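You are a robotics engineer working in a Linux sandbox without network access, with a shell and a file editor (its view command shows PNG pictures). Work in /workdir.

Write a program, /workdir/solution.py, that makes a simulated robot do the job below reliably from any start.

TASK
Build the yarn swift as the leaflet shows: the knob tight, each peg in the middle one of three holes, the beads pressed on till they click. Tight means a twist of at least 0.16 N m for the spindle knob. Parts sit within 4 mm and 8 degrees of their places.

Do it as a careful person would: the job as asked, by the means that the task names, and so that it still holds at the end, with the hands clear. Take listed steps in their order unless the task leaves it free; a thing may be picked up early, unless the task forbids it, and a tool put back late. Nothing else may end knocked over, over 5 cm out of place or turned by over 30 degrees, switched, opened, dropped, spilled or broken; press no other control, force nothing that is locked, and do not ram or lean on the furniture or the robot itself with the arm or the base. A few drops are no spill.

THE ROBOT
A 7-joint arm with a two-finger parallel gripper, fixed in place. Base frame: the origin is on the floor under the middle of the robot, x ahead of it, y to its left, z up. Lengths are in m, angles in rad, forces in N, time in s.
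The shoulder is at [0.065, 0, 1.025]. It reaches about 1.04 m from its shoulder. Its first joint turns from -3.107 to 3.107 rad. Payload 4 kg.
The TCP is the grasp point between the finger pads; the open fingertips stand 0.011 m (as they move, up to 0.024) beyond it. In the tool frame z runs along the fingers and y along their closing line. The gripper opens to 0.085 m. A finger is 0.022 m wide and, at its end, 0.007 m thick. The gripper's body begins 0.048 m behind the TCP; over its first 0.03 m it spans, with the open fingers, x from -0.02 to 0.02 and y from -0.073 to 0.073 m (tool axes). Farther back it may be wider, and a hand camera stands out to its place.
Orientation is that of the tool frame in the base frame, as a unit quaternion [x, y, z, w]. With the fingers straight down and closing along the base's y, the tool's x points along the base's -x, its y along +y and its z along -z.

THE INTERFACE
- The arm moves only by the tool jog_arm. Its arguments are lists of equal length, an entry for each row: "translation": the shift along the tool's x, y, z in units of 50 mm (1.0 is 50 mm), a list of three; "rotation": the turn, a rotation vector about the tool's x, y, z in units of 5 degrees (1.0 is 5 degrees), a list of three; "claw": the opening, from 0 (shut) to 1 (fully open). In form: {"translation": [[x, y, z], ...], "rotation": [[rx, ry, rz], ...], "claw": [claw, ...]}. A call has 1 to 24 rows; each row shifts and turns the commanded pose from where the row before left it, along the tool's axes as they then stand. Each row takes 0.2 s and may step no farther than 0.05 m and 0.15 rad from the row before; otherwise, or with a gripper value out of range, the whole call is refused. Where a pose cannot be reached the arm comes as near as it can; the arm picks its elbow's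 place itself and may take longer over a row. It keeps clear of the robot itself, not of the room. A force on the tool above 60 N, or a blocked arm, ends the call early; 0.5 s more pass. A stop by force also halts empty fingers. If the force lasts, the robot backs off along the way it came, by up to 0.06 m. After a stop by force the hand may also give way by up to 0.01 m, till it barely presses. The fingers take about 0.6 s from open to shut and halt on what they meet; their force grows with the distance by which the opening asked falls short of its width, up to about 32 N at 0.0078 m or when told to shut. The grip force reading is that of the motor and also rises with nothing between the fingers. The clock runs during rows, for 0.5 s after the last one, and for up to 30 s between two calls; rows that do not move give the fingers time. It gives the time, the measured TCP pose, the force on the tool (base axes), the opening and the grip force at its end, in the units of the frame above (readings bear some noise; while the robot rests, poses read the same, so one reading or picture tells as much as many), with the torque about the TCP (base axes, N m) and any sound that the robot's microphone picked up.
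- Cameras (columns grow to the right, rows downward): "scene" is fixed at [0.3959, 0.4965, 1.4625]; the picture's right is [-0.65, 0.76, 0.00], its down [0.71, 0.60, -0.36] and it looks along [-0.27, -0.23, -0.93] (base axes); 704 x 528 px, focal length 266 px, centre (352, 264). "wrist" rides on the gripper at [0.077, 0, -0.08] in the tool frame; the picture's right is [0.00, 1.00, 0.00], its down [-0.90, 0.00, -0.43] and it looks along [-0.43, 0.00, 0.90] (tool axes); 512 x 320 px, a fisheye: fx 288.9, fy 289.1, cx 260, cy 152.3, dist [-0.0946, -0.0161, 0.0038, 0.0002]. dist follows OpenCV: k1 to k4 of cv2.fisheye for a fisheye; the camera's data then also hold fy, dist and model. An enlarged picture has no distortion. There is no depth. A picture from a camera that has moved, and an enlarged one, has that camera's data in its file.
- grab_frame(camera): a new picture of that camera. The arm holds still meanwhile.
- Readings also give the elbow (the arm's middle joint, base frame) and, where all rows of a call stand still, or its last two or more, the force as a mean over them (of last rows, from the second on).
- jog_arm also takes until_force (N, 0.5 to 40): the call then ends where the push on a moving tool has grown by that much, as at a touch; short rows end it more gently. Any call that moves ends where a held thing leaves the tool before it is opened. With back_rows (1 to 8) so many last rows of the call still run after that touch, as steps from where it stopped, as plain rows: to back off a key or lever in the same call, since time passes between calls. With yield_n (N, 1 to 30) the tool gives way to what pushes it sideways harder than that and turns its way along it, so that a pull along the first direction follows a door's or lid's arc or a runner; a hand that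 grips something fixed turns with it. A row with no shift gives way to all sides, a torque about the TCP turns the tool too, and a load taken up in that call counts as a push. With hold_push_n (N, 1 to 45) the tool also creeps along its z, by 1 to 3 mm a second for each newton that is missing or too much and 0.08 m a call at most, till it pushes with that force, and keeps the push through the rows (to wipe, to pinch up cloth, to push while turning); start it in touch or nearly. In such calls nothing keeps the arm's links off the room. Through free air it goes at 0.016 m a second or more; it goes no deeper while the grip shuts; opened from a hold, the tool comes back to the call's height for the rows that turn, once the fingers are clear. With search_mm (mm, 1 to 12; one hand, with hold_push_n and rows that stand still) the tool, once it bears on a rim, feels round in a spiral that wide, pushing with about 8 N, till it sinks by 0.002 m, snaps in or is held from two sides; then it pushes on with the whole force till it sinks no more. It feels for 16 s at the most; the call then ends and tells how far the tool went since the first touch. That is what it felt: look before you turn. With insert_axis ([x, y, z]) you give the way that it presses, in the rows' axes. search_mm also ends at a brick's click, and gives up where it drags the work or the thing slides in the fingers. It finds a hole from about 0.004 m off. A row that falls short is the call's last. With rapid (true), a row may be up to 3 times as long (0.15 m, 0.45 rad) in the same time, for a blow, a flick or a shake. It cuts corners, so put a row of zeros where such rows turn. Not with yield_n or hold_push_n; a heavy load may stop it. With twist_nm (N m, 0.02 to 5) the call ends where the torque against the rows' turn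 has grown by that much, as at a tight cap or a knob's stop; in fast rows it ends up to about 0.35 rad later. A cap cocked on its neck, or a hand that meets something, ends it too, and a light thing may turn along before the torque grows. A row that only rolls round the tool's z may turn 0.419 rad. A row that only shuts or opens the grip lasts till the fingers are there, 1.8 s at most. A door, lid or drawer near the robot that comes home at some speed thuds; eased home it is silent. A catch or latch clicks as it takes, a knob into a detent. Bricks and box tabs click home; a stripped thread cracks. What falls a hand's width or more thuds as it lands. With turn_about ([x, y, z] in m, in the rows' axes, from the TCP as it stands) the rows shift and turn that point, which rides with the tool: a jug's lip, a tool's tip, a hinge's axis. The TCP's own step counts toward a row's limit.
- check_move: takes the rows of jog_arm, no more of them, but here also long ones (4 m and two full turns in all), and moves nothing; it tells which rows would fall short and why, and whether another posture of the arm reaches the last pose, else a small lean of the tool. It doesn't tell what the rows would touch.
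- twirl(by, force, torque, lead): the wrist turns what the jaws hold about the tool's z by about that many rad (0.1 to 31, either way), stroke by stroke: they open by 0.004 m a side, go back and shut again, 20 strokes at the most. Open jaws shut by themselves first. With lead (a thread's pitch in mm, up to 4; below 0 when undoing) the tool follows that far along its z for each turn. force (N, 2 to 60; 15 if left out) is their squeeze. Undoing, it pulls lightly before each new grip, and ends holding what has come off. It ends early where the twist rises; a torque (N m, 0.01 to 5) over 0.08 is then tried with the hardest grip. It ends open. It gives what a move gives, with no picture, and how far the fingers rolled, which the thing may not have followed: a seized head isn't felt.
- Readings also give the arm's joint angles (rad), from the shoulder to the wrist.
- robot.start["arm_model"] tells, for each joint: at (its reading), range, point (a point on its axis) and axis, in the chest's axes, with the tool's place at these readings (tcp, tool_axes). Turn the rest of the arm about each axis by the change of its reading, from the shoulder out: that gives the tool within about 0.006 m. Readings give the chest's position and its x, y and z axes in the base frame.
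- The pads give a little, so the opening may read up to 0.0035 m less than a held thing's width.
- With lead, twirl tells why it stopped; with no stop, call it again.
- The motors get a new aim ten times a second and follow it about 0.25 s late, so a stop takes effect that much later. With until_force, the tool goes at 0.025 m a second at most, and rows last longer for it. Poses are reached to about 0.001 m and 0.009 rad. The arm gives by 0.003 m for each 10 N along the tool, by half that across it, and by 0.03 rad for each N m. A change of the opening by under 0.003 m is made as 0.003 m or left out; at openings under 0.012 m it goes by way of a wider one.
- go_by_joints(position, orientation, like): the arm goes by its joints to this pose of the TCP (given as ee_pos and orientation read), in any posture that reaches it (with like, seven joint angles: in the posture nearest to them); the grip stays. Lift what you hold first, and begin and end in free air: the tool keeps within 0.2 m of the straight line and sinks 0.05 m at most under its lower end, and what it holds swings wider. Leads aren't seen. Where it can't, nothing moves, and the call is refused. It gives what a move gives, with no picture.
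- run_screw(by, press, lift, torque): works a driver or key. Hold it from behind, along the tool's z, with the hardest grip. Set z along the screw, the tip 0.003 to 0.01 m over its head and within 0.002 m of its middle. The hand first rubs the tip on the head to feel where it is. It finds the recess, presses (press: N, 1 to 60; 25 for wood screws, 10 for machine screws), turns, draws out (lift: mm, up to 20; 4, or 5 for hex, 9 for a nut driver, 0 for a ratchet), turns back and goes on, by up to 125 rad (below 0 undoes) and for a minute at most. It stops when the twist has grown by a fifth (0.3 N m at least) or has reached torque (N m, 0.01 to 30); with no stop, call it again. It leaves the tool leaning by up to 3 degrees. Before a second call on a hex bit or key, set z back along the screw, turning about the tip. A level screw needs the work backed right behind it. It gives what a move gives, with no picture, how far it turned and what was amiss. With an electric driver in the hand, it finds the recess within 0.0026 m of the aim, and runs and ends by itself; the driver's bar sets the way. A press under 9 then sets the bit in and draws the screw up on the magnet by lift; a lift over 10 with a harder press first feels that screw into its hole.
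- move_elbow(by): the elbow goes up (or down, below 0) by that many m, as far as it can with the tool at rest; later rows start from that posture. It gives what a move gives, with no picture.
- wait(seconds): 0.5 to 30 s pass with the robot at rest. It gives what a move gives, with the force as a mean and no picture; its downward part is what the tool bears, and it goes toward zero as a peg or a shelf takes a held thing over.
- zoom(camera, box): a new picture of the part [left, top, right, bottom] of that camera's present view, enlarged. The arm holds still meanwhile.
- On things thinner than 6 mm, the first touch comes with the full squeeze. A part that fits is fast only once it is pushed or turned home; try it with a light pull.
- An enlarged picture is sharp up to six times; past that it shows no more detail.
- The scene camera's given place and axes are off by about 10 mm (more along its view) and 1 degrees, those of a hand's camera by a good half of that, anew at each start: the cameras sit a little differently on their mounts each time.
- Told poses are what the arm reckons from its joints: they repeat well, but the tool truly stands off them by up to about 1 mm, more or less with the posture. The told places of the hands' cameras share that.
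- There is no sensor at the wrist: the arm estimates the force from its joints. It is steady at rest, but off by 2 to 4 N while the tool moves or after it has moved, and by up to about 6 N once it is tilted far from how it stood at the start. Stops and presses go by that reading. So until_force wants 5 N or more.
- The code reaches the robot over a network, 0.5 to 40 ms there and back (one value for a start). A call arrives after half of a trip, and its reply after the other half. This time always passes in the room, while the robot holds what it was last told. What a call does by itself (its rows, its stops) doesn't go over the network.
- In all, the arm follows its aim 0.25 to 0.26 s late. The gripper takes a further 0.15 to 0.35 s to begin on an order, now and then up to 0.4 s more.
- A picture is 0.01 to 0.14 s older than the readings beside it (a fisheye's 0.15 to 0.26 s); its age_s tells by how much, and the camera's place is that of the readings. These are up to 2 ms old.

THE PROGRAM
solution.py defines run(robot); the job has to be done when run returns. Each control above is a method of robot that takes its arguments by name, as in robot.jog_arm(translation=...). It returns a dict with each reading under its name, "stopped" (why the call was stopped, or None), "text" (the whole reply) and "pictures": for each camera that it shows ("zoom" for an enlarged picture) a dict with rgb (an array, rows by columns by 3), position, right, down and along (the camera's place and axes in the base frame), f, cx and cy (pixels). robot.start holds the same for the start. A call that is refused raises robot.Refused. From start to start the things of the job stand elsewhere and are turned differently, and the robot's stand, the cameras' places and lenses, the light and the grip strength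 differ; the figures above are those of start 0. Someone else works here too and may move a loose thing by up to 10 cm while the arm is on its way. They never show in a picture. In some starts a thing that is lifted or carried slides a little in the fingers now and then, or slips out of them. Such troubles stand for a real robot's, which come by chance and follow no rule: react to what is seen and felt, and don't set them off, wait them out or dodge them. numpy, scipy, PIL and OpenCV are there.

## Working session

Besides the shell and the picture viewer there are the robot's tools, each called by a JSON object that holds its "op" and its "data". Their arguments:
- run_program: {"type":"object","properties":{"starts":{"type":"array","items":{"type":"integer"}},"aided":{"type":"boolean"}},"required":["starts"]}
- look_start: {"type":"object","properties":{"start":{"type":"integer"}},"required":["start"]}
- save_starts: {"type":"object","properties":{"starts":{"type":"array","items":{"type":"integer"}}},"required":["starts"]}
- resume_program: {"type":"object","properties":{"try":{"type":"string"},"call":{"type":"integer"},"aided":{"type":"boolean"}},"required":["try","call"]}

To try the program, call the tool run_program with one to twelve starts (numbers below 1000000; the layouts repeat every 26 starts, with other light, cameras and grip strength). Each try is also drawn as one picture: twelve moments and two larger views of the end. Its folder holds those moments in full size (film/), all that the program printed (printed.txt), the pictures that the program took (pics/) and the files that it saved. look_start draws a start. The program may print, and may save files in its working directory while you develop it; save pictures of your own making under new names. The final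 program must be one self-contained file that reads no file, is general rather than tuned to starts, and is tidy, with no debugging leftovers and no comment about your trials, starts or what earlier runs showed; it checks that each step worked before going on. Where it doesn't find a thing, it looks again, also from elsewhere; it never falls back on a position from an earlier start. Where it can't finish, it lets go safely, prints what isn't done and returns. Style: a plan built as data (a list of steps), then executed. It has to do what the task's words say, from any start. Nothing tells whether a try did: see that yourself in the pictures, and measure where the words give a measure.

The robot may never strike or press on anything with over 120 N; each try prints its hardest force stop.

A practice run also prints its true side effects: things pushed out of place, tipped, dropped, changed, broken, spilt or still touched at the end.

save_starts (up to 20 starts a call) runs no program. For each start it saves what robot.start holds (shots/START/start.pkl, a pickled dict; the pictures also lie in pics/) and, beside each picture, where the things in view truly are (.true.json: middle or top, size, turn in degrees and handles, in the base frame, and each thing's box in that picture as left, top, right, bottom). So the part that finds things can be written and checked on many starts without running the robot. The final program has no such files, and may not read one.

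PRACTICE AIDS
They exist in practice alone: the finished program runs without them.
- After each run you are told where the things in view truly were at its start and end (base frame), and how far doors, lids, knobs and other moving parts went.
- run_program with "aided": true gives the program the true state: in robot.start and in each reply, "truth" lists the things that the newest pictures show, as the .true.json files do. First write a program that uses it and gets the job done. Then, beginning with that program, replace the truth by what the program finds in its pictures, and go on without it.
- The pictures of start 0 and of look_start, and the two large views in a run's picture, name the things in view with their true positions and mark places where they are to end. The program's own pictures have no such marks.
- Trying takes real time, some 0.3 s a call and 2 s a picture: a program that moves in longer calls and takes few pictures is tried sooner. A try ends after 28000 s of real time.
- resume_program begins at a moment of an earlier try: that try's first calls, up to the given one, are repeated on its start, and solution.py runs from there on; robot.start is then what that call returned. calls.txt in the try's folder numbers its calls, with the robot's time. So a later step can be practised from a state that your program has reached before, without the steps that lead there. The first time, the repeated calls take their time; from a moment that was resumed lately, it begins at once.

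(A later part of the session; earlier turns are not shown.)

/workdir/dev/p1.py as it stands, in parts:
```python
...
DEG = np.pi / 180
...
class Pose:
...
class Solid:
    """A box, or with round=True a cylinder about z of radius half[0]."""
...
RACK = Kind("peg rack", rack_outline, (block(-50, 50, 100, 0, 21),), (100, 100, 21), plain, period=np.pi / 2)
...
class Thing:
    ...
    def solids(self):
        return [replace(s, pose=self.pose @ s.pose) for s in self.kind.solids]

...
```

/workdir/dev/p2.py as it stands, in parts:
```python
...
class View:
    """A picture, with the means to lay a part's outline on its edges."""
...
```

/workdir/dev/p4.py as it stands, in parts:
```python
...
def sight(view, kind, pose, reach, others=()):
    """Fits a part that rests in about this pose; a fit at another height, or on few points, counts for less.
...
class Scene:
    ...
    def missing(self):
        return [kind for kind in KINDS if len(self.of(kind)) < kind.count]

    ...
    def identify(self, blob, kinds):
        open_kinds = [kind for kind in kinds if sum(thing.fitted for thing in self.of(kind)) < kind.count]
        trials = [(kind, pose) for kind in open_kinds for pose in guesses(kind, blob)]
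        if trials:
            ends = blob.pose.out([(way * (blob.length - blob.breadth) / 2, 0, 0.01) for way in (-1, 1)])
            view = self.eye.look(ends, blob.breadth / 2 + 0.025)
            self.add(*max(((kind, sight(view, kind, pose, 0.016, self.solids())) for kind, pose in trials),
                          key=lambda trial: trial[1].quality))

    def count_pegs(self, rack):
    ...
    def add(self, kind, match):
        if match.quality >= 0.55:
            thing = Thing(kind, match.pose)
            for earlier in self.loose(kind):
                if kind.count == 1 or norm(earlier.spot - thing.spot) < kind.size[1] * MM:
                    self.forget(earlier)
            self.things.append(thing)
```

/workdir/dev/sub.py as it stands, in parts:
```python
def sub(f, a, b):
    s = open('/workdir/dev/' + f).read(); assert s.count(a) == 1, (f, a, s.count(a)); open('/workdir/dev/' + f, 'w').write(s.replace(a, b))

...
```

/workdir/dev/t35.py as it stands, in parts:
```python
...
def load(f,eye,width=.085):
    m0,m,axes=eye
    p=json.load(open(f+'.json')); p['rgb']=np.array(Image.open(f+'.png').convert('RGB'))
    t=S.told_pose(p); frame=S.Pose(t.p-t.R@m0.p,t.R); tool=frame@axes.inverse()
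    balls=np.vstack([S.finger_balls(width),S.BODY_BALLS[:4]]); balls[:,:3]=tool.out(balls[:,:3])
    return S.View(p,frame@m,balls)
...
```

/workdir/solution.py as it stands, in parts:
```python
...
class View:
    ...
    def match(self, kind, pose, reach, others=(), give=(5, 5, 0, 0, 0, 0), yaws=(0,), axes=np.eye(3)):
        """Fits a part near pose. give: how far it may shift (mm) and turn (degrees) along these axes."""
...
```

```bash
cd /workdir && sed -n 300,316p runs/060_start68/log.txt | cut -c1-170; echo ...; sed -n 360,372p runs/060_start68/log.txt | cut -c1-170; echo ...; sed -n 418,432p runs/060_start68/log.txt | cut -c1-170; ls runs/060_start68 runs/060_start68/pics | head -30; cat dev/dbg.py | head -80
```

```text
   THING brass collar [685.9  320.04 740.  ] 90.0
   THING yarn rest disc [395.62 653.15 740.  ] 45.0
   THING peg bead [289.06 713.95 740.  ] 90.0
   THING yarn rest disc [235.61 795.04 740.  ] 90.0
== make room round the base  t=183
   t188.3 [492.1 296.2 215.4] F [-1.3 -0.5  1. ] w85.3 el [ 232   49 1406] q [ 0.3  0.4 -0.6  1.8  0.8  0.8 -1.2]  
   t189.4 [492.3 296.  215.6] F [-1.1 -0.5  1. ] w85.3 el [ 232   49 1406] q [ 0.3  0.4 -0.6  1.8  0.8  0.8 -1.2]  
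   t190.9 [492.3 296.  215.5] F [-1.3 -0.5  1. ] w43.1 el [ 232   49 1406] q [ 0.3  0.4 -0.6  1.8  0.8  0.8 -1.2]  
   t193.5 [526.1 297.7  87.9] F [-0.6 -0.2  1.9] w43.1 el [ 312   96 1347] q [ 0.4  0.7 -0.5  1.9  1.2  0.6 -1.6]  
   t194.5 [526.1 297.6  87.8] F [-0.6 -0.3  1.9] w43.1 el [ 312   96 1347] q [ 0.4  0.7 -0.5  1.9  1.2  0.6 -1.6]  
   v48 spindle knob q0.34 n140 at [529.22 298.13   0.63] d [-1.05 -0.36  0.63] rot [0.   0.   0.08]
   t197.9 [488.4 273.5 247.5] F [-1.5  1.1 -0.3] w43.1 el [ 215  -28 1415] q [-0.1  0.4 -1.   1.9  0.7  0.6 -0.7]  
   t199.1 [482.5 270.5 273.7] F [-0.4 -0.8 -1.1] w43.1 el [ 198  -43 1420] q [-0.2  0.4 -1.1  1.9  0.6  0.7 -0.6]  
   t200.9 [482.7 270.5 274. ] F [-0.5 -0.9 -1.1] w85.3 el [ 198  -43 1420] q [-0.2  0.4 -1.1  1.9  0.6  0.7 -0.6]  
   t202.0 [482.6 270.5 274. ] F [-0.4 -0.7 -1.1] w85.3 el [ 198  -43 1420] q [-0.2  0.4 -1.1  1.9  0.6  0.7 -0.6]  
   t203.2 [482.7 270.5 274. ] F [-0.6 -0.7 -1.1] w85.3 el [ 198  -43 1420] q [-0.2  0.4 -1.1  1.9  0.6  0.7 -0.6]  
   v49 ball bearing q0.18 n160 at [528.37 301.95   4.57] d [-3.13  1.45  4.57] rot [0. 0. 0.]
...
   t279.1 [517.6 285.9 215.5] F [-1.4  0.6 -0.6] w32.9 el [ 272  -13 1388] q [-0.   0.5 -0.6  1.6 -0.1  0.8  0.9]  
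   t280.2 [522.1 261.2 215.9] F [-1.4  1.2  0.9] w32.9 el [ 271  -24 1388] q [-0.1  0.5 -0.6  1.6 -0.1  0.8  1.1]  
   t281.0 [522.  261.6 215.7] F [-1.4  1.2  0.9] w32.9 el [ 271  -22 1387] q [-0.1  0.5 -0.6  1.6 -0.1  0.8  1.1]  
   t282.5 [522.  261.6 215.7] F [-1.4  1.2  0.8] w85.3 el [ 271  -22 1387] q [-0.1  0.5 -0.6  1.6 -0.1  0.8  1.1]  
   t283.5 [522.  261.5 215.7] F [-1.5  1.3  0.8] w85.3 el [ 271  -22 1387] q [-0.1  0.5 -0.6  1.6 -0.1  0.8  1.1]  
   t285.5 [522.1 261.5 215.8] F [-1.4  1.2  0.8] w43.7 el [ 271  -22 1387] q [-0.1  0.5 -0.6  1.6 -0.1  0.8  1.1]  
   t287.1 [528.8 295.1  87. ] F [-0.4  0.1  0.1] w43.7 el [ 348   12 1331] q [ 0.1  0.8 -0.5  1.7 -0.1  0.5  1.1]  
   t288.2 [529.4 294.3  87.3] F [-0.5  0.4  0.7] w43.7 el [ 347   11 1332] q [ 0.1  0.8 -0.5  1.7 -0.1  0.5  1.1]  
   v52 spindle knob q0.90 n140 at [529.96 298.1   -0.15] d [-0.17 -0.24 -0.15] rot [0.   0.   0.11]
   t290.1 [529.6 294.1  68.5] F [-0.1  1.   2.1] w43.7 el [ 359   13 1321] q [ 0.1  0.8 -0.5  1.7 -0.1  0.4  1.1]  
   t292.9 [529.5 293.6  27.5] F [-1.  -0.7  0.4] w43.7 el [ 381   15 1295] q [ 0.1  0.9 -0.5  1.7 -0.1  0.4  1.1]  
   t294.0 [529.3 293.6  27.3] F [-1.  -0.7  0.4] w33.5 el [ 381   15 1295] q [ 0.1  0.9 -0.5  1.7 -0.1  0.3  1.1]  
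   t295.7 [529.5 293.7  60.8] F [-1.2  1.5  0.5] w33.5 el [ 364   12 1315] q [ 0.1  0.8 -0.5  1.7 -0.1  0.4  1.1]  
...
   t344.8 [520.5 408.9 215.6] F [-2.7 -1.3  0.1] w21.1 el [ 305   27 1366] q [ 0.1  0.6 -0.9  1.7  1.1  0.5 -0.8]  
   t346.4 [314.1 440.7 215.1] F [0.  0.9 0.8] w21.1 el [ 227   81 1402] q [ 0.5  0.5 -0.9  1.9  0.9  0.7 -1.1]  
   t347.3 [315.  440.9 215.3] F [-0.3  1.   0.5] w21.1 el [ 222   83 1403] q [ 0.5  0.5 -0.9  1.9  0.9  0.7 -1.1]  
   t349.0 [314.9 441.2 215.6] F [-0.5  1.   0.5] w85.3 el [ 222   83 1403] q [ 0.5  0.5 -0.9  1.9  0.9  0.7 -1.1]  
   t350.0 [314.9 441.2 215.6] F [-0.5  0.9  0.6] w85.3 el [ 222   83 1403] q [ 0.5  0.5 -0.9  1.9  0.9  0.7 -1.1]  
   t351.7 [314.9 441.2 215.6] F [-0.6  1.   0.6] w51.2 el [ 222   83 1403] q [ 0.5  0.5 -0.9  1.9  0.9  0.7 -1.1]  
   t353.8 [339.4 464.2  86.9] F [-0.7  0.   2.4] w51.2 el [ 270  169 1348] q [ 0.7  0.7 -0.6  1.9  1.3  0.5 -1.5]  
   t354.8 [339.5 464.2  86.9] F [-0.7  0.1  2.5] w51.2 el [ 269  170 1348] q [ 0.7  0.7 -0.6  1.9  1.3  0.5 -1.5]  
   v54 ball bearing q0.03 n160 at [352.58 474.1   -0.11] d [10.43  7.53 -0.11] rot [0. 0. 0.]
   t357.6 [319.1 432.1 220.6] F [-0.9 -0.6 -0.5] w51.2 el [ 221   56 1408] q [ 0.4  0.4 -0.9  1.9  0.8  0.6 -0.8]  
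   t359.1 [311.7 419.2 274.1] F [-0.7 -0.9 -1.1] w51.2 el [ 199   14 1421] q [ 0.2  0.4 -1.1  1.9  0.6  0.7 -0.6]  
   t360.2 [311.7 419.2 274. ] F [-0.7 -0.6 -1.2] w85.3 el [ 199   14 1421] q [ 0.2  0.4 -1.1  1.9  0.6  0.7 -0.6]  
   t361.3 [311.7 419.2 274. ] F [-0.8 -0.7 -1.3] w85.3 el [ 199   14 1421] q [ 0.2  0.4 -1.1  1.9  0.6  0.7 -0.6]  
   t362.4 [311.7 419.2 274. ] F [-0.7 -0.7 -1.3] w85.3 el [ 199   14 1421] q [ 0.2  0.4 -1.1  1.9  0.6  0.7 -0.6]  
   v55 ball bearing q1.00 n160 at [265.42 493.45   0.17] d [-0.58 -2.55  0.17] rot [0. 0. 0.]
runs/060_start68:
calls.txt
film
film.png
log.txt
pics
printed.txt
solution.py
state_0000.pkl
state_0124.pkl
state_0183.pkl
state_0203.pkl
state_0342.pkl
state_0362.pkl
state_0379.pkl
state_0428.pkl
state_0470.pkl
state_0522.pkl
state_0587.pkl
state_0626.pkl
state_0843.pkl
state_0886.pkl
state_0926.pkl
state_0969.pkl
state_1010.pkl
state_1025.pkl
state_1074.pkl
state_1126.pkl
state_1181.pkl
state_1229.pkl

# ---- dev only
import pickle as _pk, os as _os
np.set_printoptions(precision=2, suppress=True, linewidth=170)
_LOG = {'n': 0, 'verbose': False}
_m = View.match
def _match(self, kind, pose, reach, others=(), give=(5,5,0,0,0,0), yaws=(0,), axes=np.eye(3)):
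    r = _m(self, kind, pose, reach, others, give, yaws, axes)
    if not hasattr(self, 'no'):
        _LOG['n'] += 1; self.no = _LOG['n']; self.calls = []; self.over = self.rgb.copy()
    pl = lambda q: (q.p, q.R)
    self.calls.append(dict(kind=kind.name, pose=pl(pose), reach=reach, others=[(pl(s.pose), s.half, s.round) for s in others], give=give, yaws=yaws, axes=axes, out=pl(r.pose), q=r.quality))
    if _LOG.get('save', True):
        P, _ = self.outline(kind, r.pose, others)
        for u in (self.pixels(r.pose.out(P)) if len(P) else []):
            cv2.circle(self.over, tuple(np.round(u).astype(int).tolist()), 1, (255, 0, 255) if r.quality > .5 else (255, 255, 0), -1)
        im = self.over.copy(); cv2.putText(im, str(self.no), (4, 20), 0, .7, (0, 255, 0), 2)
        cv2.imwrite('v%03d.jpg' % self.no, im[..., ::-1])
        _pk.dump(dict(picture={k: v for k, v in self.picture.items() if k != 'rgb'}, png=cv2.imencode('.png', self.rgb)[1], camera=pl(self.camera), fingers=self.fingers, calls=self.calls), open('v%03d.pkl' % self.no, 'wb'))
    if not _LOG.get('quiet'):
        print('   v%d %s q%.2f n%d at' % (self.no, kind.name, r.quality, r.count), (r.pose.p - TABLE*UP) / MM, 'd', (r.pose.p - pose.p) / MM, 'rot', Rotation.from_matrix(r.pose.R @ pose.R.T).as_rotvec() / DEG)
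    return r
View.match = _match
_n = Hand.note
def _note(self, reply):
    ok = _n(self, reply)
    extra = {k: v for k, v in reply.items() if k not in ('truth','pictures','text','stopped','time_s','ee_pos','orientation','ft_force','moment','width','grip_force','joint angles','elbow','chest position','chest axes','arm_model','mean force','stops so far') and not k.startswith(('joints allow','stopped in','taken','hardest press'))}
    if _LOG['verbose'] or not ok or extra:
        print('   t%.1f' % reply['time_s'], (self.pose.p - TABLE*UP) / MM, 'F', self.force, 'w%.1f' % (self.width / MM), 'el', (np.array(reply['elbow'])*1000).astype(int), 'q', np.round(reply['joint angles'], 1), (reply['stopped'] or '')[:70], extra or '')
    return ok
Hand.note = _note
def tru(robot, name, r=None):
    return [t for t in (r or robot.start)['truth'] if t['name'] == name]
def report(robot, *names):
    T = robot.grab_frame(camera='scene')['truth']
    for t in T:
        if t['name'] in names: print('   TRUE', t['name'], t['centre'], t['foot_top_z'], 'yaw', t['yaw'], 'tilt', t['tilt'])
_TRUTH = []
_n2 = Hand.note
def _note2(self, reply):
    for t in reply.get('truth', []) or []:
        _TRUTH[:] = [u for u in _TRUTH if not (u['name'] == t['name'] and norm(np.subtract(u['centre'], t['centre'])) < .005)] + [t]
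    return _n2(self, reply)
Hand.note = _note2
_co = Builder.attempt
def _carry(self, step):
    print('== %s  t=%.0f' % (step.title, self.hand.reply['time_s']))
    _save(self)
    r = _co(self, step)
    if step.action is Builder.calibrate:
        print('   mount', self.eye.mount.p / MM, turn_between(np.eye(3), self.eye.mount.R) / MM)
    if step.action in (Builder.find_parts, Builder.make_room):
        for t in self.scene.things: print('   THING', t.kind.name, t.pose.p / MM, '%.1f' % (t.pose.yaw / DEG))
        _pk.dump([(t.kind.name, t.pose.p, t.pose.R) for t in self.scene.things], open('things_%s.pkl' % step.action.__name__, 'wb'))
    if step.title == _LOG.get('until'): raise Lost('dev stop')
    return r
Builder.attempt = _carry
_run = run
def run(robot):
    import sys, traceback, io
    class Tee:
        def __init__(s): s.f = open('log.txt', 'w')
        def write(s, x): s.f.write(x); s.f.flush()
        def flush(s): pass
    out, sys.stdout = sys.stdout, Tee()
    try: _run(robot)
    except Exception: traceback.print_exc(file=sys.stdout)
    sys.stdout = out
    L = open('log.txt').read().splitlines()
    print('\n'.join([l[:150] for l in L if not l.startswith(('  ', '==', 'Not done'))][-8:]))
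_lg = Builder.let_go
def _let_go(self, pose, clear_of):
    k = self.scene.held.kind
    T = [t for t in self.hand.reply.get('truth', []) or _LAST if t['name'] == k.name]
    if T and k in (PEG, DISC, BEAD):
        t = min(T, key=lambda t: norm(np.subtract(t['centre'], self.part.p)))
        print('   DROP', k.name, 'true z', t['centre'][2], 'tilt', t['tilt'], 'est %.1f' % ((self.part.p[2] - pose.p[2]) / MM), [u['tilt'] for u in (self.hand.reply.get('truth', []) or _LAST) if 'arm' in u['name']])
    return _lg(self, pose, clear_of)
Builder.let_go = _let_go
_LAST = []
```

```bash
cd /workdir && cat dev/sub.py; ls dev; cat > /tmp/t1.py <<'E'
import pickle, cv2, numpy as np, sys
src=''.join(open(f'/workdir/dev/p{i}.py').read() for i in range(1,7))
exec(src)
np.set_printoptions(precision=2, suppress=True)
d=pickle.load(open('/workdir/runs/060_start39/v042.pkl','rb'))
pic=dict(d['picture']); pic['rgb']=cv2.imdecode(d['png'],1)
v=View(pic,Pose(*d['camera']),d['fingers'])
c=d['calls'][1]
print(c['kind'])
others=[Solid(Pose(*p),h,r) for p,h,r in c['others']]
m=sight(v,RACK,Pose(*c['pose']),0.016,others); print(m.quality,m.pose.p*1000,m.pose.yaw/DEG)
m=sight(v,RACK,m.pose,0.008,others); print(m.quality,m.pose.p*1000,m.pose.yaw/DEG)
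E
python3 /tmp/t1.py
```

```text
def sub(f, a, b):
    s = open('/workdir/dev/' + f).read(); assert s.count(a) == 1, (f, a, s.count(a)); open('/workdir/dev/' + f, 'w').write(s.replace(a, b))

def between(f, a, b, new):
    s = open('/workdir/dev/'+f).read(); assert s.count(a) == 1, (f, a, s.count(a)); i = s.index(a); j = s.index(b, i); open('/workdir/dev/'+f,'w').write(s[:i] + new + s[j:])
bak
base0.py
base1.py
cmp.py
dbg.py
e1.py
e10.py
e11.py
e12.py
e13.py
e14.py
e15.py
e16.py
e2.py
e3.py
e4.py
e5.py
e6.py
e7.py
e8.py
e9.py
gbj.py
lib.py
lint.py
mk.sh
mkexp.sh
mont.py
p1.py
p2.py
p3.py
p4.py
p5.py
p6.py
st.sh
sub.py
t1.py
t10.py
t11.py
t12.py
t13.py
t14.py
t15.py
t16.py
t17.py
t18.py
t19.py
t2.py
t20.py
t21.py
t22.py
t23.py
t24.py
t25.py
t26.py
t27.py
t28.py
t29.py
t3.py
t30.py
t31.py
t32.py
t33.py
t34.py
t35.py
t36.py
t37.py
t4.py
t5.py
t6.py
t7.py
t8.py
t9.py
vis0.py
peg rack
0.65 [574.32 113.61 740.  ] 45.11252845298398
0.925 [570.29 109.56 740.  ] 45.14289343588185
```

```bash
cd /workdir/dev && python3 - <<'E'
from sub import sub
sub('p4.py', """            self.add(*max(((kind, sight(view, kind, pose, 0.016, self.solids())) for kind, pose in trials),
                          key=lambda trial: trial[1].quality))
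""", """            kind, match = max(((kind, sight(view, kind, pose, 0.016, self.solids())) for kind, pose in trials),
                              key=lambda trial: trial[1].quality)
            closer = sight(view, kind, match.pose, 0.008, self.solids()) if match.quality < 0.8 else match
            self.add(kind, closer if closer.quality > 0.8 else match)
""")
sub('p4.py', """        if match.quality >= 0.55:
""", """        if match.quality >= (0.55 if kind in self.missing() else 0.7):
""")
E
mkdir -p bak/c12 && cp p[1-6].py bak/c12/ && cd /workdir && cat dev/p[1-6].py > solution.py && python3 dev/lint.py; wc -l solution.py; cat dev/p1.py
```

```text
unused local y surface
unused local rim surface
unused local along surface
unused local side contour
unused local end outline
unused local quarters cross_outline
undefined self top
unused local middle shows
unused local point misses
unused local labels patches
unused local stats patches
unused local along guesses
unused local slender guesses
unused local ray other_rests
unused local way other_rests
unused local lowest other_rests
unused local rest free_turns
unused local by free_turns
unused local carrier seat
unused local capped inspect
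self attrs never set: set()
2131 solution.py
"""Builds the yarn swift: finds the parts with the hand camera and fits them in the leaflet's order."""
from collections import Counter
from dataclasses import dataclass, field, replace
from typing import Callable

import cv2
import numpy as np
from scipy.optimize import least_squares
from scipy.spatial.transform import Rotation

MM = 1e-3
DEG = np.pi / 180
UP = np.array([0.0, 0.0, 1.0])
TABLE = 0.74


class Trouble(Exception):
    """An attempt at a step went wrong."""


class Lost(Trouble):
    """A part is nowhere to be found; trying again won't help."""


# ---------------------------------------------------------------- geometry

def wrap(angle, period=2 * np.pi):
    return (angle + period / 2) % period - period / 2


def heading(angle):
    """Level unit vectors at these angles from the x axis."""
    angle = np.asarray(angle, float)
    return np.stack([np.cos(angle), np.sin(angle), np.zeros_like(angle)], -1)


def turn(vector):
    return Rotation.from_rotvec(vector).as_matrix()


def turn_between(a, b):
    """The rotation vector from axes a to axes b, given in a."""
    return Rotation.from_matrix(a.T @ b).as_rotvec()


def norm(v):
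    return np.linalg.norm(v, axis=-1)


def flat(v):
    return np.asarray(v) * (1, 1, 0)


def at_height(p, z):
    return np.array([p[0], p[1], z])


@dataclass(frozen=True)
class Pose:
    p: np.ndarray
    R: np.ndarray = field(default_factory=lambda: np.eye(3))

    def __matmul__(self, other):
        return Pose(self.out(other.p), self.R @ other.R)

    def __add__(self, shift):
        return Pose(self.p + shift, self.R)

    def inverse(self):
        back = np.linalg.inv(self.R)
        return Pose(-back @ self.p, back)

    def out(self, points):
        return np.asarray(points) @ self.R.T + self.p

    def into(self, points):
        return (points - self.p) @ self.R

    @property
    def yaw(self):
        return np.arctan2(self.R[1, 0], self.R[0, 0])

    @property
    def toppled(self):
        return self.R[2, 2] < 0.7


def upright(p, yaw=0.0):
    return Pose(np.asarray(p, float), turn(yaw * UP))


def about(axis, angle):
    """A turn about the vertical through this point."""
    return upright(axis, angle) @ Pose(-axis)


@dataclass(frozen=True)
class Solid:
    """A box, or with round=True a cylinder about z of radius half[0]."""
    pose: Pose
    half: np.ndarray
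    round: bool = False

    def distance(self, points):
        q = np.abs(self.pose.into(points))
        if self.round:
            q = np.stack([np.hypot(q[..., 0], q[..., 1]), q[..., 2]], -1) - self.half[::2]
        else:
            q = q - self.half
        return norm(np.maximum(q, 0)) + np.minimum(q.max(-1), 0)

    def surface(self):
        """Points along its edges, about a centimetre apart."""
        x, y, z = self.half
        if self.round:
            rim = x * heading(np.arange(20) * np.pi / 10)
            points = [rim + up * UP for up in np.linspace(-z, z, int(z / 0.006) + 2)]
        else:
            points = [[(along, a, b) for a in (-y, y) for b in (-z, z)]
                      for along in np.linspace(-x, x, int(x / 0.006) + 2)]
        return self.pose.out(np.vstack(points))


def cylinder(radius, low, high):
    return Solid(Pose(UP * (low + high) / 2 * MM), np.array([radius, radius, (high - low) / 2]) * MM, True)


def block(x0, x1, width, low, high):
    return Solid(Pose(np.array([x0 + x1, 0, low + high]) / 2 * MM), np.array([x1 - x0, width, high - low]) / 2 * MM)


def distance_to(solids, points):
    nearest = np.full(points.shape[:-1], np.inf)
    for solid in solids:
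        nearest = np.minimum(nearest, solid.distance(points))
    return nearest


# ---------------------------------------------------------------- the parts
# A part's frame has its origin in the middle of its underside. Sizes are in mm here. An outline is a
# list of edges, each a row of points with a row of tangents, as seen from an eye in the part's frame.

def circle(radius, z, x=0.0, n=48):
    out = heading(np.arange(n) * 2 * np.pi / n)
    return radius * out + (x, 0, z), np.cross(UP, out)


def near_arc(radius, z, eye, n=16):
    half = 0.85 * np.arccos(min(1.0, radius / max(norm(eye[:2]), 1e-6)))
    out = heading(np.arctan2(eye[1], eye[0]) + np.linspace(-half, half, n if half > 0.3 else 0))
    return radius * out + z * UP, np.cross(UP, out)


def far_arc(radius, z, eye, n=24):
    """The part of a top rim that stands out against what lies behind it."""
    half = np.pi - np.arccos(min(1.0, radius / max(norm(eye[:2]), 1e-6)))
    out = heading(np.arctan2(-eye[1], -eye[0]) + 0.9 * np.linspace(-half, half, n))
    return radius * out + z * UP, np.cross(UP, out)


def segment(a, b, n):
    a, b = np.array(a, float), np.array(b, float)
    return a + (np.arange(n)[:, None] + 0.5) / n * (b - a), np.tile((b - a) / norm(b - a), (n, 1))


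def flanks(radius, low, high, eye, n=12):
    away = norm(eye[:2])
    if away < 1.6 * radius:
        return []
    sides = radius * heading(np.arctan2(eye[1], eye[0]) + np.array([-1, 1]) * np.arccos(radius / away))
    return [segment(side + low * UP, side + high * UP, n) for side in sides]


def contour(profile, eye, n=30):
    """The contour of a round, bulging body, from its (radius, height) pairs from the foot up."""
    r, z = np.transpose(profile)
    cone = r[:-1] + np.diff(r) / np.diff(z) * (eye[2] - z[:-1])
    facing = np.clip(cone / max(norm(eye[:2]), 1e-6), -1, 1)
    halves = [np.pi * (eye[2] < z[0]), *np.arccos(facing), np.pi * (eye[2] > z[-1])]    # of the arcs that face the eye
    corners = r.repeat(2), z.repeat(2), np.repeat(halves, 2)[1:-1]
    lengths = np.abs(np.diff(corners[2])) * corners[0][1:]
    lengths[1::2] = np.hypot(np.diff(r), np.diff(z)) * (np.abs(facing) < 1)
    along = np.append(0, np.cumsum(lengths))

    def side(way, ahead):
        r, z, angle = (np.interp((np.arange(n) + 0.5 + ahead) / n * along[-1], along, c) for c in corners)
        return r[:, None] * heading(np.arctan2(eye[1], eye[0]) + way * angle) + z[:, None] * UP

    return [(side(way, 0), side(way, 0.4) - side(way, -0.4)) for way in (-1, 1)]


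def ring_outline(height, *radii):
    return lambda eye: [circle(r, height, n=48 if r > 10 else 32) for r in radii]


def base_outline(eye):
    return [circle(75.3, 5.5, n=72), circle(66, 15.5, n=72), circle(20.8, 40.6), circle(2, 108, n=20),
            *flanks(4.7, 46, 92, eye)]


def arm_outline(notched_top):
    def outline(eye):
        edges = [circle(5.2, 11 if notched_top else 22, n=32)]
        for end in (-1, 1):
            edges += [circle(5.25, 22, x=end * x, n=32) for x in (100, 140, 180)]
            edges += [segment((end * 18, y, 22), (end * 198, y, 22), 45) for y in (-15, 15)]
            edges += [segment((end * x, -13, 22), (end * x, 13, 22), 8) for x in (200, 15.4)[:1 + notched_top]]
        return edges
    return outline


def cross_outline(eye):
    edges = [circle(5.25, 22, x=x, n=16) for x in (100, 180)] + [segment((200, -13, 22), (200, 13, 22), 6)]
    edges += [segment((28, y, 22), (198, y, 22), 30) for y in (-15, 15)]
    quarters = [turn(k * np.pi / 2 * UP) for k in range(4)]
    return [(points @ quarter, tangents @ quarter) for points, tangents in edges for quarter in quarters]


def knob_outline(eye):
    """The ten-sided top, the edges that bound the knob, and its round neck."""
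    edges = [near_arc(14, 0, eye)]
    for side in range(10):
        out = heading((side + 0.5) * np.pi / 5)
        facets = [-UP, out, 0.8 * out + 0.6 * UP, UP]
        for (r, z), below, above in zip([(17, 6), (17, 14), (14.05, 18)], facets, facets[1:]):
            a, b = r * heading(np.array([side, side + 1]) * np.pi / 5) + z * UP
            if z == 18 or (below @ (eye - a)) * (above @ (eye - a)) < 0:
                edges.append(segment(0.9 * a + 0.1 * b, 0.1 * a + 0.9 * b, 7))
    return edges


def peg_top_outline(eye):
    return [circle(2.72, 101, n=24), far_arc(3.97, 99.4, eye, 16), far_arc(7, 89.7, eye),
            *flanks(3.97, 93, 99, eye, 4), *flanks(7, 74, 86, eye, 4)]


def peg_outline(eye):
    return [*peg_top_outline(eye), *flanks(7, 20, 72, eye), near_arc(7, 16.5, eye, 20), *flanks(5, 2, 14, eye, 4)]


def bead_outline(eye):
    underside = [near_arc(10.9, 0, eye, 12), circle(4.2, 0, n=12)] if eye[2] < 0 else []
    return contour([(10.9, 0), (10.9, 11), (10.1, 15.1), (7.55, 18.6), (2.8, 20.6)], eye) + underside


def rack_outline(eye):
    corners = 50 * np.array([[1, 1, 0], [-1, 1, 0], [-1, -1, 0], [1, -1, 0], [1, 1, 0]]) + 21 * UP
    return [segment(a, b, 20) for a, b in zip(corners, corners[1:])]


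# Colours are judged as (red, green, blue), scaled so that the table has TABLE_COLOUR.

def red(c):
    return c[0] > 1.5 * c[1]


def teal(c):
    return c[1] > 1.2 * c[0]


def plain(c):
    return not red(c) and not teal(c)


def light(c):
    return plain(c) and c[1] ** 2 > 1.3 * c[2]


def dark(c):
    return plain(c) and not light(c)


@dataclass(frozen=True, eq=False)
class Kind:
    name: str
    outline: Callable
    solids: tuple
    size: tuple             # length, breadth and height (mm)
    colour: Callable
    count: int = 1
    period: float = 0.0     # the turn after which it looks the same; 0 if it is round
    width: float = 0.0      # between the fingers (mm)
    grip: tuple = (0, 1.5)  # x and z (mm) of the fingers' lowest corner
    leans: tuple = (25, 35, 15, 50)     # of the fingers from the part's axis (degrees), the best first
    telling: int = 20       # so many points of its outline have to show to tell it from other things


def ring(name, colour, height, *radii, **more):
    across = 2 * radii[0]
    return Kind(name, ring_outline(height, *radii), (cylinder(radii[0], 0, height),), (across, across, height),
                colour, width=across, **more)


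BASE = Kind("base", base_outline, (cylinder(75, 0, 5.5), cylinder(66, 0, 15.5), cylinder(42, 0, 23),
                                   cylinder(20.8, 0, 40.6), cylinder(4.7, 0, 94), cylinder(2, 0, 108)),
            (150, 150, 108), plain, width=10, grip=(0, 55), leans=(25, 35))
BEARING = ring("ball bearing", plain, 11, 20, 16.3, 9, 5.1)
WASHER = ring("thrust washer", plain, 9, 25, 5.1)
COLLAR = ring("brass collar", plain, 12, 17.9, 5.1)
DISC = ring("yarn rest disc", teal, 10, 23.9, 7.5, count=4, leans=(30, 40, 50))
PALE_ARM = Kind("pale arm", arm_outline(True),
                (block(-200, -15.4, 30, 0, 22), block(15.4, 200, 30, 0, 22), block(-16, 16, 30, 0, 11)),
                (400, 30, 22), light, period=np.pi, width=30, leans=(10, 20, 30))
DARK_ARM = Kind("dark arm", arm_outline(False), (block(-200, 200, 30, 0, 22),),
                (400, 30, 22), dark, period=np.pi, width=30, grip=(-30, 1.5), leans=(10, 20, 30))
KNOB = Kind("spindle knob", knob_outline, (cylinder(16.5, 6, 14), cylinder(13.5, 0, 18)),
            (34, 34, 18), dark, period=np.pi / 5, width=32.5, leans=(0,))
PEG = Kind("yarn peg", peg_outline, (cylinder(5, 0, 16), cylinder(6.9, 16, 89), cylinder(3, 89, 101)),
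           (14, 14, 101), plain, count=4, width=14, grip=(0, 57), leans=(20, 27, 12, 35), telling=60)
PEG_TOP = replace(PEG, outline=peg_top_outline)
BEAD = Kind("peg bead", bead_outline, (cylinder(10.9, 0, 10), cylinder(6, 0, 18)),
            (22, 22, 20), red, count=4, width=22)
RACK = Kind("peg rack", rack_outline, (block(-50, 50, 100, 0, 21),), (100, 100, 21), plain, period=np.pi / 2)
CROSS = Kind("cross", cross_outline, (), (400, 400, 22), plain, period=np.pi / 2, width=30, grip=(-185, 8))
ARMS = (PALE_ARM, DARK_ARM)
KINDS = (BASE, RACK, PALE_ARM, DARK_ARM, BEARING, WASHER, COLLAR, KNOB, DISC, BEAD, PEG)
RACK_HOLES = np.array([(x, y, 4.7) for x in (-25, 25) for y in (-25, 25)]) * MM


@dataclass(eq=False)
class Thing:
    kind: Kind
    pose: Pose
    fitted: bool = False

    def solids(self):
        return [replace(s, pose=self.pose @ s.pose) for s in self.kind.solids]

    def surface(self):
        return np.vstack([s.surface() for s in self.solids()])

    @property
    def top(self):
        return self.pose.out(self.kind.size[2] * MM * UP)

    @property
    def middle(self):
        return (self.pose.p + self.top) / 2

    @property
    def spot(self):
        """The point of the table under its middle."""
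        return at_height(self.middle, TABLE)
```

```bash
cd /workdir && cat dev/p3.py
```

```text
# ---------------------------------------------------------------- the hand

SHOULDER = np.array([0.06, 0.0, 1.025])
UPPER_ARM, FOREARM, WRIST_TO_TCP = 0.4208, 0.3143, 0.3095
JOINT_SENSES = np.array([1, 1, -1, 1, -1, 1, -1])
JOINT_ENDS = np.array([3.05, 2.2, 3.05, 2.9, 3.05, 2.3, 3.05])
SWIVELS = np.arange(-5, 10) * 0.1       # of the elbow to the right, round the line from shoulder to wrist
EASY_POSTURE = (0.25, 0.0, 1.7, 0.0, 0.7, 0.0)      # of all joints but the first
WRIST_REACH = (0.29, 0.712)     # from the shoulder, short of the folded and the stretched arm
MAST = np.array([-0.055, 0.16, 0.0])    # the robot's own, which the elbow may meet on a swing to the left
FULL_OPENING = 0.085
PAD_HALF_WIDTH = 0.011


def attitude(yaw, lean):
    """Tool axes with the camera on the side yaw and the fingers leaning out that way."""
    out = heading(yaw)
    x = np.cos(lean) * out + np.sin(lean) * UP
    z = np.sin(lean) * out - np.cos(lean) * UP
    return np.column_stack([x, np.cross(z, x), z])


def yaw_and_lean(axes):
    return np.arctan2(axes[0, 1], -axes[1, 1]), np.arctan2(axes[2, 0], -axes[2, 2])


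def bearing(p):
    return np.arctan2(p[1] - SHOULDER[1], p[0] - SHOULDER[0])


def radius(p):
    return norm(flat(p - SHOULDER))


def wrist(tool):
    return tool.p - WRIST_TO_TCP * tool.R[:, 2]


def stretch(tool):
    return norm(wrist(tool) - SHOULDER)


def overreach(tool):
    """How far the wrist would lie outside its working range."""
    return max(0.0, stretch(tool) - WRIST_REACH[1], WRIST_REACH[0] - stretch(tool))


def twist(tool):
    """About how far the last joint would stand from the middle of its range."""
    return abs(wrap(yaw_and_lean(tool.R)[0] - bearing(tool.p)))


def postures(tool):
    """The joint angles that reach this pose: a row for each swivel and each way to bend the wrist."""
    line, right = (wrist(tool) - SHOULDER) / stretch(tool), heading(bearing(wrist(tool)) - np.pi / 2)
    span = np.clip(stretch(tool), 0.2, UPPER_ARM + FOREARM - MM)
    lift = np.arccos((UPPER_ARM ** 2 + span ** 2 - FOREARM ** 2) / (2 * UPPER_ARM * span))
    bend = np.arccos((span ** 2 - UPPER_ARM ** 2 - FOREARM ** 2) / (2 * UPPER_ARM * FOREARM))
    out = np.outer(np.cos(SWIVELS), np.cross(right, line)) + np.outer(np.sin(SWIVELS), right)
    along, hinge = np.cos(lift) * line + np.sin(lift) * out, np.cross(out, line)
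    upper_arm = Rotation.from_matrix(np.stack([np.cross(hinge, along), hinge, along], -1))
    hand = (upper_arm * Rotation.from_rotvec([0, bend, 0])).inv() * Rotation.from_matrix(tool.R * (-1, -1, 1))
    angles = np.column_stack([upper_arm.as_euler("ZYZ"), np.full(len(SWIVELS), bend), hand.as_euler("ZYZ")])
    other_way = angles * (1, 1, 1, 1, 1, -1, 1) + np.pi * np.array([0, 0, 0, 0, 1, 0, 1])
    return wrap(np.vstack([angles, other_way]) * JOINT_SENSES)


def links(angles):
    """The places of the elbow and the wrist and the tool's axes, for each row of joint angles."""
    angles = angles * JOINT_SENSES
    upper_arm = Rotation.from_euler("ZYZ", angles[:, :3])
    forearm = upper_arm * Rotation.from_euler("Y", angles[:, 3:4])
    elbow = SHOULDER + upper_arm.apply(UPPER_ARM * UP)
    axes = (forearm * Rotation.from_euler("ZYZ", angles[:, 4:])).as_matrix() * (-1, -1, 1)
    return elbow, elbow + forearm.apply(FOREARM * UP), axes


def strain(angles):
    """A cost for each posture near a joint's end, a straight shoulder, a straight or wound wrist, or the mast."""
    elbow, end, _ = links(angles)
    to_the_right = np.cross(elbow - SHOULDER, end - SHOULDER)[:, 2] / radius(end)
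    upper_arm, forearm = (norm(flat(np.linspace(elbow, to, 12) - MAST)).min(0) for to in (SHOULDER, end))
    wants = [*((0.5 - JOINT_ENDS + np.abs(angles)).T / 0.15), (0.35 - angles[:, 1]) / 0.12,
             (0.6 - np.abs(angles[:, 5])) / 0.25, (np.abs(angles[:, 4]) - np.where(angles[:, 5] > 0, 2.1, 1.3)) / 0.25,
             (0.16 - upper_arm) / 0.012, (0.12 - forearm) / 0.012]
    return (np.maximum(wants, 0) ** 2).sum(0) + ((to_the_right - 0.07) / 0.18) ** 2


def least_strain(tool):
    return strain(postures(tool)).min()


def fingertip(opening):
    """How far the fingertips stand beyond the TCP; the fingers swing on parallel links."""
    return np.sqrt(0.05715 ** 2 - (0.0366 - (FULL_OPENING - opening) / 2) ** 2) - 0.0331


def finger_balls(opening):
    """Balls (x, y, z, radius) that cover the fingers, in the tool's frame."""
    tip, y = fingertip(opening), opening / 2
    balls = [(x, y + 0.0036, tip - back, 0.0045) for x in (-0.0075, 0, 0.0075) for back in np.arange(4, 40, 6) * MM]
    for x in (-0.006, 0.006):
        balls += [(x, y + 0.011, tip - 0.026, 0.008), (x, y + 0.014, tip - 0.038, 0.011),
                  (x, y + 0.02, tip - 0.052, 0.013), (x, 0.039 + y / 2, -0.052, 0.015), (x, 0.052, -0.072, 0.016)]
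    balls = np.array(balls)
    return np.vstack([balls, balls * (1, -1, 1, 1)])


BODY_BALLS = np.array([(0, y, -0.066, 0.021) for y in (-0.03, -0.01, 0.01, 0.03)]
                      + [(0, 0, -back, 0.046) for back in np.arange(0.115, 0.33, 0.03)]
                      + [(0.08, 0, -0.095, 0.028), (0.055, 0, -0.115, 0.025), (0.06, 0, -0.16, 0.04)])


def hand_balls(opening):
    return np.vstack([finger_balls(opening), BODY_BALLS])


def room(solids, tools, balls):
    """The least distance between these solids and these balls, for each pose of the tool."""
    centres = np.array([tool.out(balls[:, :3]) for tool in tools])
    return np.minimum((distance_to(solids, centres) - balls[:, 3]).min(1), 1.0)


def straight(start, goal, step=0.03):
    shift, rotation = goal.p - start.p, turn_between(start.R, goal.R)
    count = int(np.ceil(max(norm(shift) / step, norm(rotation) / 0.12, 1)))
    return [Pose(start.p + k * shift, start.R @ turn(k * rotation)) for k in np.arange(1, count + 1) / count]


def swing(start, goal, angles):
    """The poses of a swing round the shoulder that keeps the wrist, now at these joint angles, from winding up."""
    def polar(tool, near):
        yaw, lean = yaw_and_lean(tool.R)
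        angle = bearing(tool.p)
        return np.array([radius(tool.p), angle, tool.p[2], near + wrap(yaw - angle - near), lean])

    begin = polar(start, angles[4] + angles[6])
    change = polar(goal, 0.0) - begin
    length = norm(change[:3] * (1, max(begin[0], begin[0] + change[0]), 1))
    count = int(np.ceil(max(length / 0.03, np.hypot(change[1] + change[3], change[4]) / 0.11, 1)))
    return [within_reach(Pose(at_height(SHOULDER + r * heading(angle), z), attitude(angle + roll, lean)))
            for r, angle, z, roll, lean in begin + np.arange(1, count)[:, None] / count * change] + [goal]


def within_reach(tool, farthest=1.0):
    """The pose, shifted toward or away from the shoulder till the arm reaches it."""
    inward = -heading(bearing(tool.p))
    tool = tool + max(0.0, radius(tool.p) - farthest) * inward
    while stretch(tool) > WRIST_REACH[1] and radius(tool.p) > 0.35:
        tool = tool + 0.005 * inward
    while stretch(tool) < WRIST_REACH[0]:
        tool = tool + -0.005 * inward
    return tool


def highest_above(tool, z):
    """The pose raised toward this height as far as the arm reaches."""
    while z > tool.p[2] and stretch(Pose(at_height(tool.p, z), tool.R)) > WRIST_REACH[1] + 0.008:
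        z -= 0.005
    return Pose(at_height(tool.p, z), tool.R)


class Hand:
    """Moves the tool and keeps its latest readings."""

    def __init__(self, robot):
        self.robot = robot
        self.opening = FULL_OPENING
        self.holding = 0.0      # the width of what the fingers hold
        self.heard = ""
        self.stuck = False
        self.note(robot.start)
        self.aim = self.pose    # the commanded pose, from which the tool gives way under a load

    def note(self, reply):
        self.reply = reply
        self.pose = Pose(np.array(reply["ee_pos"], float), Rotation.from_quat(reply["orientation"]).as_matrix())
        self.angles = np.array(reply["joint angles"], float)
        self.force = np.array(reply["ft_force"], float)
        self.width = reply["width"]
        self.heard += str(reply.get("heard", ""))
        if reply.get("stopped") or any(key.startswith("out of reach") for key in reply):
            self.aim = self.pose
        if self.width < self.holding - 0.007:
            self.holding = 0.0
            raise Trouble("the part slipped out of the fingers")
        return not reply.get("stopped")

    def follow(self, path, still=0, **guard):
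        """Runs through these poses, a row each. False if the move was stopped."""
        path = [self.aim, *(straight(self.aim, path[0], 0.045) if path else []), *path[1:]]
        path += path[-1:] * still
        for first in range(0, len(path) - 1, 24):
            poses = path[first:first + 25]
            rows = [a.inverse() @ b for a, b in zip(poses, poses[1:])]
            self.aim = poses[-1]
            if not self.note(self.robot.jog_arm(
                    translation=[(s.p / 0.05).tolist() for s in rows],
                    rotation=[(turn_between(np.eye(3), s.R) / (5 * DEG)).tolist() for s in rows],
                    claw=[float(self.opening / FULL_OPENING)] * len(rows), **guard)):
                return False
        return True

    def line(self, goal, step=0.03, **options):
        return self.follow(straight(self.aim, goal, step), **options)

    def shift(self, by, step=0.03, **options):
        return self.line(self.aim + by, step, **options)

    def settle(self, goal, point=np.zeros(3), within=0.45 * MM):
        """Brings a point that rides with the tool to where goal puts it, as nearly as the joints allow."""
        for attempt in range(7):
            miss = goal.out(point) - self.pose.out(point)
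            askew = norm(turn_between(self.pose.R, goal.R))
            if norm(flat(miss)) < within + attempt * 0.05 * MM and abs(miss[2]) < 1.5 * MM and askew < 0.013:
                return
            target = self.aim + miss * (0.7 if norm(miss) < 1.5 * MM else 1)
            if askew > 0.01:
                target = self.aim @ self.pose.inverse() @ goal
            if not self.line(target, 0.005, still=2, until_force=14):
                break
        if norm(goal.out(point) - self.pose.out(point)) > 3 * MM:
            self.stuck = True
            raise Trouble("the hand doesn't get to its place")

    def hop(self, tool, angles):
        """Goes by the joints to this pose, in this posture. False if the move was stopped."""
        try:
            reply = self.robot.go_by_joints(position=tool.p.tolist(), like=angles.tolist(),
                                            orientation=Rotation.from_matrix(tool.R).as_quat().tolist())
        except self.robot.Refused:
            return self.line(tool)
        self.aim = tool
        return self.note(reply)

    def unwind(self):
        """Rises and takes the joints to an easy posture high over the table."""
        self.line(highest_above(self.pose, max(self.pose.p[2], TABLE + 0.3)))
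        path = np.linspace(self.angles, [bearing(self.pose.p), *EASY_POSTURE], 6)[1:]
        for angles, _, end, axes in zip(path, *links(path)):
            if not self.hop(Pose(end + WRIST_TO_TCP * axes[:, 2], axes), angles):
                raise Trouble("the hand met something on its way")
        self.stuck = False

    def set_opening(self, opening):
        self.opening = float(np.clip(opening, 0, FULL_OPENING))
        self.holding = 0.0
        self.follow([], still=1)

    def rest(self, seconds=0.5):
        self.note(self.robot.wait(seconds=seconds))


class Eye:
    """Takes pictures with the hand camera, whose true mount on the hand is found by calibration."""

    def __init__(self, hand):
        self.hand = hand
        self.lens = hand.robot.start["pictures"]["wrist"]
        told = hand.pose.inverse() @ told_pose(self.lens)
        self.axes = Pose(np.zeros(3), told.R)
        self.mount = self.axes.inverse() @ told

    def camera(self, tool):
        return tool @ self.axes @ self.mount

    def tool_for(self, target, yaw, lean, distance, aside=(0, 0)):
        """The tool's pose that has target at this distance before the camera, off its axis by aside."""
        tool = Pose(np.zeros(3), attitude(yaw, lean))
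        return tool + (target - self.camera(tool).out([*aside, distance]))

    def view(self, picture, tool, camera):
        balls = np.vstack([finger_balls(self.hand.width), BODY_BALLS[:4]])
        balls[:, :3] = tool.out(balls[:, :3])
        return View(picture, camera, balls)

    def foresee(self, tool):
        """A view from this pose, good for asking what it would show."""
        return self.view(self.lens, tool, self.camera(tool))

    def taken(self, picture):
        return self.view(picture, self.hand.pose, Pose(self.hand.pose.p, told_pose(picture).R) @ self.mount)

    def wide(self):
        self.hand.rest()
        return self.taken(self.hand.robot.grab_frame(camera="wrist")["pictures"]["wrist"])

    def look(self, points, margin=0.01):
        """An enlarged picture of these points and what lies within margin of them."""
        self.hand.rest()
        around = (np.reshape(points, (-1, 1, 3)) + margin * heading(np.arange(8) * np.pi / 4)).reshape(-1, 3)
        uv = self.foresee(self.hand.pose).pixels(around)
        size = np.array(self.lens["rgb"].shape[1::-1], float)
        low, high = np.clip(uv.min(0), 0, size), np.clip(uv.max(0), 0, size)
        half = np.clip((high - low).max() / 2, 40, size[1] / 2)
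        middle = np.clip((low + high) / 2, half, size - half)
        box = [*(middle - half).tolist(), *(middle + half).tolist()]
        return self.taken(self.hand.robot.zoom(camera="wrist", box=box)["pictures"]["zoom"])

    def calibrate(self, sightings):
        """Fits the mount to (camera, point) pairs: one point of known height, as each view placed it."""
        frames = [camera @ self.mount.inverse() for camera, _ in sightings]
        seen = np.array([camera.into(point) for camera, point in sightings])
        rough = np.median([point for _, point in sightings], 0)

        def mount(x):
            return self.mount @ Pose(x[:3] * MM, turn(x[3:6] * MM))

        def misses(x):
            point = at_height(rough[:2] + x[6:] * MM, TABLE + DISC.size[2] * MM)
            rays = np.array([(frame @ mount(x)).into(point) for frame in frames])
            return (rays - seen * rays[:, 2:] / seen[:, 2:])[:, :2] / MM

        x = least_squares(lambda x: np.append(misses(x), x[:6] / 50), np.zeros(8), loss="soft_l1", f_scale=0.3).x
        if np.percentile(norm(misses(x)), 75) > 0.8:
            raise Trouble("the views of the calibration don't agree")
        self.mount = mount(x)
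```

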